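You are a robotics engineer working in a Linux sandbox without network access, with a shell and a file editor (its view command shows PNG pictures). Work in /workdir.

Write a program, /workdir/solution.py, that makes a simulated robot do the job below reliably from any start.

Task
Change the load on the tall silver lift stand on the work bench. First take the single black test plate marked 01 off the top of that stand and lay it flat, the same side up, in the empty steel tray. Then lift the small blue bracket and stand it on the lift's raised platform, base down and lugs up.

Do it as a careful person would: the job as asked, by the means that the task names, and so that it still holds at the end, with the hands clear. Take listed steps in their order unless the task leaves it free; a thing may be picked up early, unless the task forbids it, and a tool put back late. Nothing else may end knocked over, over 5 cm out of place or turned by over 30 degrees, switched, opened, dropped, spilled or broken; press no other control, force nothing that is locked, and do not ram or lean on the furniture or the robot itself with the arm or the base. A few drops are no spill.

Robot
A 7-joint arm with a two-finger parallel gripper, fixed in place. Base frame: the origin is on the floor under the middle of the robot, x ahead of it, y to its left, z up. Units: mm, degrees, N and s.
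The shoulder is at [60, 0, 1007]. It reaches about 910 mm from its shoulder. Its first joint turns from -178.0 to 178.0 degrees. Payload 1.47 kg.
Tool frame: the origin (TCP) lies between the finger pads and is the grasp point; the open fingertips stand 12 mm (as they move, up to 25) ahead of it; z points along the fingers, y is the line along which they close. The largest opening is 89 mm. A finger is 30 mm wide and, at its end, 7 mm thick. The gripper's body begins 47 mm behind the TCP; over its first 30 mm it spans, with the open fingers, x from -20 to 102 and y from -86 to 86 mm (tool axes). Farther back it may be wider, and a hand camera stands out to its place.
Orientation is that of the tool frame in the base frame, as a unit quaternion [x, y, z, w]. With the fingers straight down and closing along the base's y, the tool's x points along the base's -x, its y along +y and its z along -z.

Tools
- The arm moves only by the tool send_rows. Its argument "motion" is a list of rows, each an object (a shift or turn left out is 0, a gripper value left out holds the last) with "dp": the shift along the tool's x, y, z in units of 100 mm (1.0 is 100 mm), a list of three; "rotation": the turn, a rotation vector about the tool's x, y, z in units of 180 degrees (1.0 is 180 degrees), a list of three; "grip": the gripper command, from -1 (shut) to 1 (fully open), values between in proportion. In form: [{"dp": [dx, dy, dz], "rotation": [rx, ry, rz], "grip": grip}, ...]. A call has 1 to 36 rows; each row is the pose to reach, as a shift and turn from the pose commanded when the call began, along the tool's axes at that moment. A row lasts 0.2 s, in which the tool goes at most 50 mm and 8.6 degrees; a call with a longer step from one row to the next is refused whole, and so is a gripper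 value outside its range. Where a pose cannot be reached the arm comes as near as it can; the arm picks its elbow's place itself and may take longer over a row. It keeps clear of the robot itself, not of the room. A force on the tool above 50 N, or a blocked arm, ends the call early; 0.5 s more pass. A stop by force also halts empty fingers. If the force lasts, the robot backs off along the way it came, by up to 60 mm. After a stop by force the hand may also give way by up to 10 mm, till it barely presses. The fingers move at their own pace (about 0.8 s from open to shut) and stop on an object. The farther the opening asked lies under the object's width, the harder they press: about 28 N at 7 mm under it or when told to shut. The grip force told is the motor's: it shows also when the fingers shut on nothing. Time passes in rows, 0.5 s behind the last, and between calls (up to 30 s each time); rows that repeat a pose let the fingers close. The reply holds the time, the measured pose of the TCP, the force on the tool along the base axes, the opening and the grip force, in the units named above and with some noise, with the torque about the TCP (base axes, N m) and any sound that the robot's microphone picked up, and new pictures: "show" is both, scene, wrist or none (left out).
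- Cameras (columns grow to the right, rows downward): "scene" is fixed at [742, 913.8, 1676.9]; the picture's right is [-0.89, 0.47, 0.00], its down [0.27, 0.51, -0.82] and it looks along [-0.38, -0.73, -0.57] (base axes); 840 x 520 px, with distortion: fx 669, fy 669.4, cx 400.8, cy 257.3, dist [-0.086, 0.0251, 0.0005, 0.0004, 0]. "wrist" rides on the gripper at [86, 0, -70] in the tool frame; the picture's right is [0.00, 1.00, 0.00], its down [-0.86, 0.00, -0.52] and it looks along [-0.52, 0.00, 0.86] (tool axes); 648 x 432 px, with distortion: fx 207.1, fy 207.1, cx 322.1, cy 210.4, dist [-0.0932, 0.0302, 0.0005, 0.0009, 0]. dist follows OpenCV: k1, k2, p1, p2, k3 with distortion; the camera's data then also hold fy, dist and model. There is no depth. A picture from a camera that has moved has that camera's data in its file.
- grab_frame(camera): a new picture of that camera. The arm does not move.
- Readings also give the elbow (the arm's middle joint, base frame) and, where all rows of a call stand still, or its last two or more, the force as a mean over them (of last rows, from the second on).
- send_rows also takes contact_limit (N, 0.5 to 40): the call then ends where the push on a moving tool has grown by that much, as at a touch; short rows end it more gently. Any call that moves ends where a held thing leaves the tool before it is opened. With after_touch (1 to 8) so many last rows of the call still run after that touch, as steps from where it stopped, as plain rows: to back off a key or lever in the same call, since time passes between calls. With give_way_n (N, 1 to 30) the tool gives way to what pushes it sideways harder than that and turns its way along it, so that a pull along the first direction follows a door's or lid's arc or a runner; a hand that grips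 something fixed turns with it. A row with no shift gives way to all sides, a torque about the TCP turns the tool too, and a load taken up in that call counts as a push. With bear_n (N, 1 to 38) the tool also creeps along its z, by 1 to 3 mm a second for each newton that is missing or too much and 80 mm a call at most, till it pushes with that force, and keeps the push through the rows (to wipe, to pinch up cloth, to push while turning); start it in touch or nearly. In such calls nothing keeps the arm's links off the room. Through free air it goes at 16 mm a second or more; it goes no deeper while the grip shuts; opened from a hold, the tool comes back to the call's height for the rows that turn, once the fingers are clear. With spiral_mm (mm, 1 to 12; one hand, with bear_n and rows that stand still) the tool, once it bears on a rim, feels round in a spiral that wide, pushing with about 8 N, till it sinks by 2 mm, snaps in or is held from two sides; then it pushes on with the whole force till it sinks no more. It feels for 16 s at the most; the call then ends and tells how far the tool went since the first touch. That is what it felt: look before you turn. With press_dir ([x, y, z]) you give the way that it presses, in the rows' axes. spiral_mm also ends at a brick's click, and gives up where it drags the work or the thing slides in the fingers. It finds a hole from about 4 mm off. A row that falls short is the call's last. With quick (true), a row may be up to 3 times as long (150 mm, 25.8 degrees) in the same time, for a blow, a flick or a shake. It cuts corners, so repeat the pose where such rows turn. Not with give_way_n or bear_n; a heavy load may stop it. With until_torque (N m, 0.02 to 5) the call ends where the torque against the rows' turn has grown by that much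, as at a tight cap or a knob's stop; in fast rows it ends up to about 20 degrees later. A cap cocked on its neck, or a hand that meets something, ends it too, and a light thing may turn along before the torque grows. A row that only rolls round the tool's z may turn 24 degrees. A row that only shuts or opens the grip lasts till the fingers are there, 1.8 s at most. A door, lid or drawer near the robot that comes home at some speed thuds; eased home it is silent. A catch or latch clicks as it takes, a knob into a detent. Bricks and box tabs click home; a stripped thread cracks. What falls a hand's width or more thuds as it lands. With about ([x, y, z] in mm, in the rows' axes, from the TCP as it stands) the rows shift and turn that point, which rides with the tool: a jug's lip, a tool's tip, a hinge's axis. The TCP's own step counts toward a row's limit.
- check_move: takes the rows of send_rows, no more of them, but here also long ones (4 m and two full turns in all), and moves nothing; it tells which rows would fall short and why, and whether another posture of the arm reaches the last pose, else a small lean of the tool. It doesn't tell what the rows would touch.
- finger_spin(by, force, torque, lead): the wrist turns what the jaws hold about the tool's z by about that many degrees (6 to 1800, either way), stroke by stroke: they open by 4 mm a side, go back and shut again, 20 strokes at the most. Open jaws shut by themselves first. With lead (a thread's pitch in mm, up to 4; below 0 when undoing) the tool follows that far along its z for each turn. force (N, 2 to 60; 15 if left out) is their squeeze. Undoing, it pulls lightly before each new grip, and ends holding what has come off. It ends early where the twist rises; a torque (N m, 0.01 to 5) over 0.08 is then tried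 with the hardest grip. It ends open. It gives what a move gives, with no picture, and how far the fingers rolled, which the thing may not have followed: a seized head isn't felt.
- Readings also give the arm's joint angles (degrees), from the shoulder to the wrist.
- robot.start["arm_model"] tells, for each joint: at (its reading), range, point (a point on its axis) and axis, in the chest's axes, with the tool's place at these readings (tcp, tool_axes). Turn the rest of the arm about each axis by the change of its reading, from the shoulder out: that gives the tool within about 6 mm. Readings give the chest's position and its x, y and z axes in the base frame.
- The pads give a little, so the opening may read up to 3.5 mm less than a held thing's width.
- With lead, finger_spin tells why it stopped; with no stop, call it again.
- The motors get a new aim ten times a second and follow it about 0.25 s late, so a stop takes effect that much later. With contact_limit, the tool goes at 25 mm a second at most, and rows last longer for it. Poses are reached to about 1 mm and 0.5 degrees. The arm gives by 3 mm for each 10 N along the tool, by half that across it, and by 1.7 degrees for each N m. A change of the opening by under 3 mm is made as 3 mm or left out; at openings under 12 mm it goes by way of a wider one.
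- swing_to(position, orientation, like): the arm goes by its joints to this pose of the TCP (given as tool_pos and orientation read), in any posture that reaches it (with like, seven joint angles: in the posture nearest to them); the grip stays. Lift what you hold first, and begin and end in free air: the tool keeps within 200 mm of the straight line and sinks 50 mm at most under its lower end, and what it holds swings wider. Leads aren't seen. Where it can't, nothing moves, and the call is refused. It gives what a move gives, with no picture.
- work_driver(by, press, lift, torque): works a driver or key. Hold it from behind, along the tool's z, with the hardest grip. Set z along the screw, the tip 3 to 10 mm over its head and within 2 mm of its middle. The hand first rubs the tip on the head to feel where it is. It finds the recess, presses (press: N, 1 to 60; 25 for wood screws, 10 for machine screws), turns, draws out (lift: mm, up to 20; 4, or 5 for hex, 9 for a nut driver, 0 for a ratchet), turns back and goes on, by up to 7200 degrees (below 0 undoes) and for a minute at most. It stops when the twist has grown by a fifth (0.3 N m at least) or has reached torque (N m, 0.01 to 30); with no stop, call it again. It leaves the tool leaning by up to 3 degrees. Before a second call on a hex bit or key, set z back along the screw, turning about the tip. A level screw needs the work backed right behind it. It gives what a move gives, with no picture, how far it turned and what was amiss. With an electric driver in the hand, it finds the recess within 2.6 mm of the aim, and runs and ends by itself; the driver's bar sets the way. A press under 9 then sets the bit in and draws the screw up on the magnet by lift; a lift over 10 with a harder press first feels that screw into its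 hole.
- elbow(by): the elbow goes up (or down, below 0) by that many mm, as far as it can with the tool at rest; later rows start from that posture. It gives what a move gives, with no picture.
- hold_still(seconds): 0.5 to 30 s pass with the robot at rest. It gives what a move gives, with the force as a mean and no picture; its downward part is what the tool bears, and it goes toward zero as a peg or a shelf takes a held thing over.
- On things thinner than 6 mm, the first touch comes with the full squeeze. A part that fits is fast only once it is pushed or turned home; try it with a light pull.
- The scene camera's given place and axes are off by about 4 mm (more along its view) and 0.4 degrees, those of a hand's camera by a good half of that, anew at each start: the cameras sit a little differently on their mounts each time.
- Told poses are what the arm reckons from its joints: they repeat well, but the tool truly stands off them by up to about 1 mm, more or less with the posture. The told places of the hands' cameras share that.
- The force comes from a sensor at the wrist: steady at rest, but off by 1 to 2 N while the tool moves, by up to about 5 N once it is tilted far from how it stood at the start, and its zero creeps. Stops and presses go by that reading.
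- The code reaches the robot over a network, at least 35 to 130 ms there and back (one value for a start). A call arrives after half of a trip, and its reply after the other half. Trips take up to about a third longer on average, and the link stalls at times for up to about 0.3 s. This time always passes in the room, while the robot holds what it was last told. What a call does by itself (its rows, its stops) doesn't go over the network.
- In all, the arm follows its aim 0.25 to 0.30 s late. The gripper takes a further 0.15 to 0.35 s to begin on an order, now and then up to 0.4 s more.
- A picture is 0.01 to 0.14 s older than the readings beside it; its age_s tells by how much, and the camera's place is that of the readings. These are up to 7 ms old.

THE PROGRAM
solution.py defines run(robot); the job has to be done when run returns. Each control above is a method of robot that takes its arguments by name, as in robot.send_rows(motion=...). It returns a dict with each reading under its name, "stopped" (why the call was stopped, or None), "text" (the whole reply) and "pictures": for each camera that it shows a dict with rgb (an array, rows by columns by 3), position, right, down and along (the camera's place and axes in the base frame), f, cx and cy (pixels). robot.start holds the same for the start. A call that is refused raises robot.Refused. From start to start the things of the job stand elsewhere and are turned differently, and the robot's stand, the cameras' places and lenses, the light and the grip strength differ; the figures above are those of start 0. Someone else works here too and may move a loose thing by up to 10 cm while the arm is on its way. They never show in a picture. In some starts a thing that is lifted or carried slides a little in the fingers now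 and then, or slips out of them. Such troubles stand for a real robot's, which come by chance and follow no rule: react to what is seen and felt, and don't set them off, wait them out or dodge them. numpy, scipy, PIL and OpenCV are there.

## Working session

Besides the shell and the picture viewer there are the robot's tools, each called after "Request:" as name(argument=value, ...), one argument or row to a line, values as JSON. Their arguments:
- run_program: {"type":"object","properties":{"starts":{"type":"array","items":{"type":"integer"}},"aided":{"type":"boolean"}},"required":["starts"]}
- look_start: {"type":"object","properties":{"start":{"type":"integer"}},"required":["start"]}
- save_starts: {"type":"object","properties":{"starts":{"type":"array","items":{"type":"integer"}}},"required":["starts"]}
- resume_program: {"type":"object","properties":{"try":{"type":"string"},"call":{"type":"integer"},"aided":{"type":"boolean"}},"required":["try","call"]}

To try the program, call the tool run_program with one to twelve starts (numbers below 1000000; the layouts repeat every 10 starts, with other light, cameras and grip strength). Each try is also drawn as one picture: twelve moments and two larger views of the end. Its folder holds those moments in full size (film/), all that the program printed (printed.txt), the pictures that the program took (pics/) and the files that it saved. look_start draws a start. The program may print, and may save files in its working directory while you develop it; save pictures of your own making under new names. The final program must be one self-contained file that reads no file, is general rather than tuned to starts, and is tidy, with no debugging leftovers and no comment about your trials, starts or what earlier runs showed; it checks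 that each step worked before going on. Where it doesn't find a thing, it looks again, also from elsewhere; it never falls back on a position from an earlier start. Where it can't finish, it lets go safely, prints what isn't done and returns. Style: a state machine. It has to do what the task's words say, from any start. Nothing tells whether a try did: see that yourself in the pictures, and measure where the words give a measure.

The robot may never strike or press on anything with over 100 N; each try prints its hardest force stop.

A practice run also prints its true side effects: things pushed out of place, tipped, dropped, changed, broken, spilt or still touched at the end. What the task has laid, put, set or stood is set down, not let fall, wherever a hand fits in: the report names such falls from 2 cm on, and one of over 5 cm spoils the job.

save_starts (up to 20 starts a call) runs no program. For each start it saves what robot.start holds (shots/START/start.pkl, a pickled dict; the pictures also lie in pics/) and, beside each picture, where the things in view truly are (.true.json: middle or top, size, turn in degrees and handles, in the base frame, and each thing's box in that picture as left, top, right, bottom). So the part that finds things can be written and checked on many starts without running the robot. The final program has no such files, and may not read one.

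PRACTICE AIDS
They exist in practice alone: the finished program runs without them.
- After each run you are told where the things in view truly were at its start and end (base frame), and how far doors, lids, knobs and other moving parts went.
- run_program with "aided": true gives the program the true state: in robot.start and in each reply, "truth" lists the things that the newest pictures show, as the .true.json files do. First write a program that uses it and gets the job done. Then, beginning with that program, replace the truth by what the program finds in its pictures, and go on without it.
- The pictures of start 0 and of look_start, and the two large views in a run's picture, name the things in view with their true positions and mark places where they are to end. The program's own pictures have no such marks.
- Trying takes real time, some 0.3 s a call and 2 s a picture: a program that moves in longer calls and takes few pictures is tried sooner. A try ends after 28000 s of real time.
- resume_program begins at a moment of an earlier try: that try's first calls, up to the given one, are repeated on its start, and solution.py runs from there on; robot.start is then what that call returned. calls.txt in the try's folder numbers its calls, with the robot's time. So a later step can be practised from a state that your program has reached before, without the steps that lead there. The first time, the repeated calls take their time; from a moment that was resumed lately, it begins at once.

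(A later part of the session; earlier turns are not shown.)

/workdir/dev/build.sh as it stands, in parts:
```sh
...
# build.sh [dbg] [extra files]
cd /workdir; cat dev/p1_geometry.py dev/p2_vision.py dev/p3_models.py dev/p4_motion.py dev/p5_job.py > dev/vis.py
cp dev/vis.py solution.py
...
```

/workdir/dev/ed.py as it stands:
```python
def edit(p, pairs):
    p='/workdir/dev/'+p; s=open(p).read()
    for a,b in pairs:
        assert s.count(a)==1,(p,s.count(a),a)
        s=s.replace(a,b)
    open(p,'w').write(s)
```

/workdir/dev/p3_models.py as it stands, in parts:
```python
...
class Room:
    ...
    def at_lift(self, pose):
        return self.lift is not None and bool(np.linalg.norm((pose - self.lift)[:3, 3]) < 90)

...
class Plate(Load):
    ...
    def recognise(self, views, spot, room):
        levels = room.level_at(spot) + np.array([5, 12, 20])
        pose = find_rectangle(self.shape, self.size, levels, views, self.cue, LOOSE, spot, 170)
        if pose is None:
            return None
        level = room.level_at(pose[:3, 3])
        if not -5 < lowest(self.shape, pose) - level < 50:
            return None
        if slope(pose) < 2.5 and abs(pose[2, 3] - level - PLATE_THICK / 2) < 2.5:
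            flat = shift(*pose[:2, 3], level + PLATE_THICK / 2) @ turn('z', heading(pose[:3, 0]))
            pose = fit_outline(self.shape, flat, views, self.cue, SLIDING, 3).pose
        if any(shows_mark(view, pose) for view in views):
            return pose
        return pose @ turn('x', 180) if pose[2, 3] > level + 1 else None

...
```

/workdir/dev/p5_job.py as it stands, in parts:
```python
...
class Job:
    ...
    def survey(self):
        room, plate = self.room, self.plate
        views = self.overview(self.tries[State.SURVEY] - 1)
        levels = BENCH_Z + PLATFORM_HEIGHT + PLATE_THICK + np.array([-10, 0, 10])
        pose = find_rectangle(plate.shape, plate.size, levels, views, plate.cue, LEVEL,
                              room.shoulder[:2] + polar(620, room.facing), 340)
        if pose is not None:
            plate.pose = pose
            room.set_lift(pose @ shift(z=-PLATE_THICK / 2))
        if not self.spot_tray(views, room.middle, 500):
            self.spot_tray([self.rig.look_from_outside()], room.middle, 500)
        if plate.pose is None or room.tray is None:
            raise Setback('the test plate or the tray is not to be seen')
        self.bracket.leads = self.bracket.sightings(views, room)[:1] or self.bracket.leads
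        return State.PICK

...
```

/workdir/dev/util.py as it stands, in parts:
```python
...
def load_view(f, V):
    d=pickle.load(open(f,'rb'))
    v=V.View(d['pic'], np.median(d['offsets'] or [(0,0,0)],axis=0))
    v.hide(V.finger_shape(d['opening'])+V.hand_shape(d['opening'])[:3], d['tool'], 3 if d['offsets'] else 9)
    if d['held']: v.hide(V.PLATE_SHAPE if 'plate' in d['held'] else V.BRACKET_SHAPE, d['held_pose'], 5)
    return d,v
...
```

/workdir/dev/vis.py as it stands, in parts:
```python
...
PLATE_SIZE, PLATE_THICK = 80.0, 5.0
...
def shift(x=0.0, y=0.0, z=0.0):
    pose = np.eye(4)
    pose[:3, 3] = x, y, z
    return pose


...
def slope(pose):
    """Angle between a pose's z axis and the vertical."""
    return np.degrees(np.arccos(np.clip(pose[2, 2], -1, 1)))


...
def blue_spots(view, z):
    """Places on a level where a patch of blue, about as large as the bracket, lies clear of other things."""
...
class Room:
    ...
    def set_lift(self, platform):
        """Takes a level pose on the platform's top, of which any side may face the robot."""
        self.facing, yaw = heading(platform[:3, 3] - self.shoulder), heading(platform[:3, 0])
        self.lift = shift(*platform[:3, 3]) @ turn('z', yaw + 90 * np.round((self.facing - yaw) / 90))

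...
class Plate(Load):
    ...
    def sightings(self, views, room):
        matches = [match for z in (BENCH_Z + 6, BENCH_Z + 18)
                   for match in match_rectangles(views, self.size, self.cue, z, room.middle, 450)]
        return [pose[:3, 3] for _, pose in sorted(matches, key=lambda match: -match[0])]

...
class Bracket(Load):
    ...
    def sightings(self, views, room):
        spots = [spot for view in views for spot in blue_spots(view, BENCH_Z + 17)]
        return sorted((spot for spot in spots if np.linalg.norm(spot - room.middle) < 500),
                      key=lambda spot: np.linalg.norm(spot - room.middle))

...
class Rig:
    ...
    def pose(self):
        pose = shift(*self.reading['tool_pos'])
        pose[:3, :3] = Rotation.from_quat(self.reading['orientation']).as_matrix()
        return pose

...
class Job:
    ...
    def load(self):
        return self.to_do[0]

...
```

```bash
cd /workdir && cat runs/018_start47/printed.txt | head -80
```

```text
>> survey
    send_ n=29 t=7.4 p=[373.3, 176.9, 1369.7] F=[0.1, 0.6, -0.5] w=88.8 J=[-8, -36, 13, 94, 27, 84, -24] L=100.0 
    view 001 
    send_ n=7 t=9.7 p=[252.3, 304.1, 1370.6] F=[0.7, 0.4, -0.4] w=88.8 J=[-1, -43, 23, 94, 34, 88, -19] L=100.0 
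    view 002 
<< survey cpu 4.2 the test plate [ 490.3  477.7 1218.5] yaw 47.8 slope 0.0 TRUE [491.0, 478.0, 1216.0] -43.0 tilt 0 [1213.0, 1218.0]
   tray [290.6 268.  900. ] yaw 53.5 slope 0.0  TRUE [290.0, 266.0, 903.0] 53.0 tilt None None lift [ 490.3  477.7 1216. ] yaw 47.8 slope 0.0
FORCED tray error [ 43.4   2.    0.    0.    0.  -13.8]
>> pick
   PLAN pick az 48 tilt 30 width 80.0 at [-2.7  0.   6.3] cost 1.38 J [ 36. -10.  10.  89.   2.  70.  -1.]
    send_ n=8 t=22.7 p=[405.2, 382.4, 1266.8] F=[0.2, 0.2, -0.2] w=88.8 J=[-16, -17, 50, 88, 19, 73, -12] L=100.0 
    send_ n=2 t=23.7 p=[404.5, 382.5, 1266.9] F=[0.3, 0.1, -0.1] w=86.1 J=[-16, -17, 50, 88, 20, 73, -12] L=100.0 
    view 003 
      fit refit_load colour support 0.80 seen 1.00 moved [1.8 1.1]
<< refit_load cpu 0.2 the test plate [ 488.8  478.6 1218.5] yaw 46.8 slope 0.0 TRUE [491.0, 478.0, 1216.0] -43.0 tilt 0 [1213.0, 1218.0]
    send_ n=8 t=26.1 p=[487.4, 477.0, 1255.6] F=[0.6, 0.5, -0.3] w=86.1 J=[12, 27, 62, 56, -33, 80, 14] L=100.0 
    send_ n=1 t=27.1 p=[486.7, 477.0, 1257.4] F=[0.0, 0.4, -0.2] w=86.1 J=[11, 27, 62, 56, -33, 79, 15] L=100.0 
    view 004 
      fit refit_load colour support 0.98 seen 1.00 moved [3.7 0.5]
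<< refit_load cpu 0.1 the test plate [ 490.9  478.  1215.5] yaw 47.3 slope 0.0 TRUE [491.0, 478.0, 1216.0] -43.0 tilt 0 [1213.0, 1218.0]
    send_ n=1 t=28.1 p=[488.8, 475.9, 1253.2] F=[0.3, 0.4, -0.4] w=86.1 J=[11, 27, 62, 56, -32, 79, 14] L=100.0 
    send_ n=4 t=29.5 p=[489.7, 475.7, 1241.4] F=[-0.1, 0.6, -0.3] w=86.1 J=[7, 25, 63, 62, -31, 75, 14] L=100.0 
    send_ n=10 t=32.1 p=[489.2, 476.1, 1221.1] F=[0.2, 0.1, -0.3] w=86.1 J=[4, 24, 64, 68, -29, 72, 15] L=100.0 
    send_ n=2 t=34.1 p=[488.8, 476.4, 1222.6] F=[-0.7, 2.5, 2.2] w=80.0 J=[4, 24, 64, 68, -29, 72, 14] L=99.9 
    send_ n=7 t=36.1 p=[489.3, 475.6, 1253.6] F=[0.2, 0.5, -0.7] w=80.0 J=[11, 27, 61, 57, -31, 79, 14] L=100.0 
    send_ n=8 t=38.3 p=[404.5, 384.1, 1263.7] F=[0.4, 0.6, -1.1] w=80.0 J=[-21, -20, 53, 89, 23, 73, -14] L=100.0 
<< pick cpu 7.0 the test plate [ 490.9  478.  1215.5] yaw 47.3 slope 0.0 TRUE [406.0, 386.0, 1257.0] -43.0 tilt 0 [1254.0, 1260.0]
>> carry
   PLAN place final True [335.3 267.7 924.4] az 130 tilt 30 cost 0.51 J [  28.  -16.   -2.  115.   29.   88. -106.]
    send_ n=17 t=42.6 p=[335.0, 268.2, 988.6] F=[0.7, 0.3, -0.2] w=80.0 J=[2, -15, 23, 130, 36, 76, -118] L=100.0 
    send_ n=7 t=44.6 p=[334.9, 267.8, 954.1] F=[0.8, 0.2, -0.4] w=80.0 J=[3, -13, 24, 134, 36, 70, -120] L=100.0 
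      fit measure_hold colour support 0.96 seen 0.75 moved [6.2 5.8]
      fit measure_hold colour support 0.91 seen 0.75 moved [4.2 5. ]
      fit measure_hold colour support 0.91 seen 0.75 moved [14.8  4.5]
    view 005 held [333.5 270.2 940.7] yaw 129.9 slope 5.7 change [[4.2, 0.0, -5.0], [0.0, -5.8, -0.0]] TRUE [333.0, 270.0, 941.0] 40.0 tilt 6 [934.0, 948.0]
      fit refit_tray yellow support 0.00 seen 0.75 moved [1.9 0.9]
   tray [290.2 266.1 900. ] yaw 53.5 slope 0.0  TRUE [290.0, 266.0, 903.0] 53.0 tilt None None lift [ 490.9  478.  1213. ] yaw 47.3 slope 0.0
<< carry cpu 0.7 the test plate [ 490.9  478.  1215.5] yaw 47.3 slope 0.0 TRUE [333.0, 270.0, 941.0] 40.0 tilt 6 [934.0, 948.0]
>> carry
   PLAN place final True [291.1 264.9 923.7] az 144 tilt 24 cost 0.20 J [  33.  -20.    0.  117.   23.   92. -112.]
    send_ n=3 t=46.4 p=[335.6, 267.5, 989.9] F=[0.6, 0.2, -0.2] w=80.0 J=[3, -15, 22, 130, 36, 76, -118] L=100.0 
    send_ n=3 t=47.7 p=[290.9, 265.3, 989.1] F=[0.5, 0.5, -0.2] w=80.0 J=[5, -21, 26, 132, 31, 80, -124] L=100.0 
    send_ n=8 t=49.9 p=[291.1, 265.1, 953.3] F=[0.5, 0.2, -0.1] w=80.0 J=[5, -19, 27, 137, 32, 73, -126] L=100.0 
      fit measure_hold colour support 0.81 seen 0.74 moved [2.2 4. ]
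      fit measure_hold colour support 0.82 seen 0.74 moved [13.   4.2]
      fit measure_hold colour support 0.52 seen 0.78 moved [15.9 10.9]
    view 006 held [290.  266.6 941.9] yaw 143.5 slope 3.8 change [[-1.9, -0.0, 1.7], [0.0, 4.0, 0.0]] TRUE [290.0, 266.0, 940.0] 54.0 tilt 1 [937.0, 943.0]
      fit refit_tray yellow support 1.00 seen 0.61 moved [0.3 0.1]
   tray [289.9 266.2 900. ] yaw 53.4 slope 0.0  TRUE [290.0, 266.0, 903.0] 53.0 tilt None None lift [ 490.9  478.  1213. ] yaw 47.3 slope 0.0
    send_ n=1 t=51.0 p=[292.1, 264.0, 954.9] F=[0.7, 0.2, -0.2] w=80.0 J=[5, -17, 25, 136, 34, 75, -128] L=100.0 
<< carry cpu 0.4 the test plate [ 490.9  478.  1215.5] yaw 47.3 slope 0.0 TRUE [290.0, 265.0, 942.0] 53.0 tilt 4 [936.0, 948.0]
>> lower
    send_ n=8 t=53.1 p=[291.5, 264.6, 932.6] F=[0.5, 0.1, -0.2] w=80.0 J=[5, -15, 26, 138, 34, 71, -129] L=100.0 
    send_ n=17 t=55.7 p=[291.6, 264.5, 925.1] F=[0.7, 0.3, 0.2] w=80.0 J=[6, -14, 26, 139, 34, 70, -130] L=100.0 stopped in row 10: the force on the tool changed b
    send_ n=1 t=56.5 p=[291.5, 264.3, 928.2] F=[0.7, 0.3, -0.1] w=80.0 J=[6, -15, 26, 139, 34, 71, -129] L=100.0 
    send_ n=13 t=58.1 p=[291.6, 264.2, 925.1] F=[0.7, 0.0, 0.3] w=80.0 J=[6, -14, 26, 139, 34, 70, -130] L=100.0 stopped in row 5: the force on the tool changed by
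    send_ n=2 t=59.5 p=[291.3, 264.3, 925.2] F=[0.5, 0.1, 0.2] w=86.1 J=[6, -14, 26, 138, 34, 71, -129] L=100.0 
<< lower cpu 0.0 the test plate [289.9 266.2 905.5] yaw 143.4 slope 0.0 TRUE [289.0, 265.0, 906.0] 54.0 tilt 0 [904.0, 909.0]
>> check
    send_ n=13 t=62.8 p=[291.4, 264.4, 989.1] F=[0.6, 0.1, 0.1] w=86.1 J=[6, -19, 24, 132, 33, 81, -126] L=100.0 
    view 007 
      fit check colour support 1.00 seen 1.00 moved [0.9 0.2]
      fit refit_tray yellow support 1.00 seen 0.77 moved [0.3 0. ]
   tray [289.8 266.4 900. ] yaw 53.5 slope 0.0  TRUE [290.0, 266.0, 903.0] 53.0 tilt None None lift [ 490.9  478.  1213. ] yaw 47.3 slope 0.0
<< check cpu 0.1 the test plate [289.2 265.5 905.5] yaw 143.7 slope 0.0 TRUE [289.0, 265.0, 906.0] 54.0 tilt 0 [904.0, 909.0]
>> inspect
<< inspect cpu 0.3 the test plate [289.2 265.5 905.5] yaw 143.7 slope 0.0 TRUE [289.0, 265.0, 906.0] 54.0 tilt 0 [904.0, 909.0]
INSPECT: no place to look from can be reached
>> inspect
<< inspect cpu 0.0 the test plate [289.2 265.5 905.5] yaw 143.7 slope 0.0 TRUE [289.0, 265.0, 906.0] 54.0 tilt 0 [904.0, 909.0]
>> search
    send_ n=18 t=67.6 p=[228.9, 317.5, 1369.9] F=[0.5, 0.6, -0.5] w=86.1 J=[-7, -46, 24, 93, 41, 92, -24] L=100.0 
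    send_ n=2 t=68.6 p=[229.0, 317.4, 1369.9] F=[0.5, 0.7, -0.4] w=88.8 J=[-7, -46, 24, 93, 41, 92, -24] L=100.0 
    view 008 
    send_ n=7 t=70.8 p=[358.9, 201.0, 1370.4] F=[0.1, 0.4, -0.5] w=88.8 J=[-14, -37, 17, 94, 34, 88, -29] L=100.0 
    view 009 
      fit refit_tray yellow support 1.00 seen 1.00 moved [1.5 0.1]
   tray [290.5 267.7 900. ] yaw 53.6 slope 0.0  TRUE [290.0, 266.0, 903.0] 53.0 tilt None None lift [ 490.9  478.  1213. ] yaw 47.3 slope 0.0
>> inspect
    send_ n=18 t=75.6 p=[432.0, -49.7, 1020.3] F=[-0.5, 0.3, -0.4] w=88.8 J=[-30, -49, 22, 159, 32, 35, -23] L=100.0 
```

```bash
cd /workdir/dev && cat util.py && python3 - <<'E'
import sys; sys.path.insert(0,'/workdir/dev')
from util import *; import vis as V
st = pickle.load(open('/workdir/shots/7/start.pkl','rb'))
class R: start = st
job = V.Job(R); print('first', job.bracket.leads, job.room.facing)
views=[]
for n in (1,2):
    d, v = load_view(f'/workdir/runs/018_start47/v_{n:03d}.pkl', V); views.append(v)
    print(n, V.blue_spots(v, 917))
job.room.set_lift(d['lift'] if d['lift'] is not None else V.shift(491,478,1213))
print(job.room.middle, job.bracket.sightings(views, job.room))
E
```

```text
import sys,glob,pickle,time,json
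import numpy as np, cv2
from scipy.spatial.transform import Rotation
np.set_printoptions(precision=2,suppress=True,linewidth=170)
def tool(d):
    T=np.eye(4); T[:3,3]=d['tool_pos']; T[:3,:3]=Rotation.from_quat(d['orientation']).as_matrix(); return T
def overlay(rgb,v,items,k=3,box=None):
    im=cv2.resize((255*(rgb/255.)**.65).astype(np.uint8),None,fx=k,fy=k,interpolation=cv2.INTER_CUBIC)
    for shape,pose,col in items:
        for p in v.outline(shape,pose)[1]: cv2.circle(im,tuple(((p+.5)*k*4-2).round().astype(int)),4,col,-1,cv2.LINE_AA,2)
    return im if box is None else im[box[1]*k:box[3]*k,box[0]*k:box[2]*k]
def save(f,im): cv2.imwrite(f,np.ascontiguousarray(im[...,::-1]))
def pic(png):
    p=json.load(open(png[:-3]+'json')); p['rgb']=cv2.imread(png)[...,::-1].copy(); return p
def load_view(f, V):
    d=pickle.load(open(f,'rb'))
    v=V.View(d['pic'], np.median(d['offsets'] or [(0,0,0)],axis=0))
    v.hide(V.finger_shape(d['opening'])+V.hand_shape(d['opening'])[:3], d['tool'], 3 if d['offsets'] else 9)
    if d['held']: v.hide(V.PLATE_SHAPE if 'plate' in d['held'] else V.BRACKET_SHAPE, d['held_pose'], 5)
    return d,v
def true_pose(d, V, name):
    t=d['truth'][{'plate':'black test plate','tray':'parts tray','bracket':'small blue bracket','lift':'lift platen top'}[name]]
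    c=t.get('centre',t.get('top')); z={'plate':c[2]-.5,'tray':900,'bracket':c[2]-19,'lift':c[2]}[name]
    return V.shift(c[0],c[1],z)@V.turn('z',t['yaw'])
first [array([467.09, -49.13, 917.  ])] 46.012896597295274
1 []
2 [array([573.86, 817.58, 917.  ]), array([560.31, 561.23, 917.  ])]
[327.8  297.06 900.  ] [array([560.31, 561.23, 917.  ])]
```

```bash
cd /workdir/dev && python3 - <<'E'
import sys; sys.path.insert(0,'/workdir/dev')
from util import *; import vis as V
B={0:(533,88),1:(332,133),2:(407,91),3:(394,180),4:(573,-15),5:(532,77),6:(245,234),7:(472,-52),8:(321,270),9:(354,35)}
for s in range(20):
    st = pickle.load(open(f'/workdir/shots/{s}/start.pkl','rb'))
    class R: start = st
    job = V.Job(R); print(s, job.bracket.leads, B[s%10], round(job.room.facing))
E
```

```text
0 [array([522.62,  85.4 , 917.  ])] (533, 88) 43
1 [array([329.32, 131.09, 917.  ])] (332, 133) 44
2 [array([408.72,  91.7 , 917.  ])] (407, 91) 45
3 [array([384.4 , 183.68, 917.  ])] (394, 180) 36
4 [array([581.01,  -7.73, 917.  ])] (573, -15) 37
5 [array([518.96,  77.02, 917.  ])] (532, 77) 46
6 [array([254.84, 233.4 , 917.  ])] (245, 234) 41
7 [array([467.09, -49.13, 917.  ])] (472, -52) 46
8 [array([316.86, 272.31, 917.  ])] (321, 270) 32
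9 [array([349.6 ,  31.23, 917.  ])] (354, 35) 42
10 [array([518.64,  88.71, 917.  ])] (533, 88) 38
11 [array([342.63, 129.96, 917.  ])] (332, 133) 44
12 [array([404.1 ,  96.39, 917.  ])] (407, 91) 44
13 [array([396.35, 177.71, 917.  ])] (394, 180) 44
14 [array([565.17, -15.07, 917.  ])] (573, -15) 34
15 [array([520.6,  76.6, 917. ])] (532, 77) 42
16 [array([247.42, 239.7 , 917.  ])] (245, 234) 41
17 [array([460.16, -45.46, 917.  ])] (472, -52) 44
18 [array([319.28, 265.92, 917.  ])] (321, 270) 38
19 [array([348.69,  38.46, 917.  ])] (354, 35) 45
```

```bash
cd /workdir/dev && python3 - <<'E'
from ed import edit
edit('p5_job.py',[("self.bracket.leads = self.bracket.sightings(views, room)[:1] or self.bracket.leads","self.bracket.leads = self.bracket.leads or self.bracket.sightings(views, room)[:1]")])
edit('p3_models.py',[("""        if slope(pose) < 2.5 and abs(pose[2, 3] - level - PLATE_THICK / 2) < 2.5:
""","""        if room.at_lift(pose) and slope(pose) < 9 or slope(pose) < 2.5 and abs(pose[2, 3] - level - 2.5) < 2.5:
""")])
E
grep -n "def recognise" -A18 p3_models.py | head -24
```

```text
315:    def recognise(self, views, spot, room):
316-        levels = room.level_at(spot) + np.array([5, 12, 20])
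317-        pose = find_rectangle(self.shape, self.size, levels, views, self.cue, LOOSE, spot, 170)
318-        if pose is None:
319-            return None
320-        level = room.level_at(pose[:3, 3])
321-        if not -5 < lowest(self.shape, pose) - level < 50:
322-            return None
323-        if room.at_lift(pose) and slope(pose) < 9 or slope(pose) < 2.5 and abs(pose[2, 3] - level - 2.5) < 2.5:
324-            flat = shift(*pose[:2, 3], level + PLATE_THICK / 2) @ turn('z', heading(pose[:3, 0]))
325-            pose = fit_outline(self.shape, flat, views, self.cue, SLIDING, 3).pose
326-        if any(shows_mark(view, pose) for view in views):
327-            return pose
328-        return pose @ turn('x', 180) if pose[2, 3] > level + 1 else None
329-
330-    def seat(self, room):
331-        return room.tray
332-
333-    def goals(self, room):
--
361:    def recognise(self, views, spot, room):
362-        level = room.level_at(spot)
363-        spots = [min(found, key=lambda other: np.linalg.norm(other - spot))
364-                 for found in (blue_spots(view, level + 17) for view in views) if found]
```

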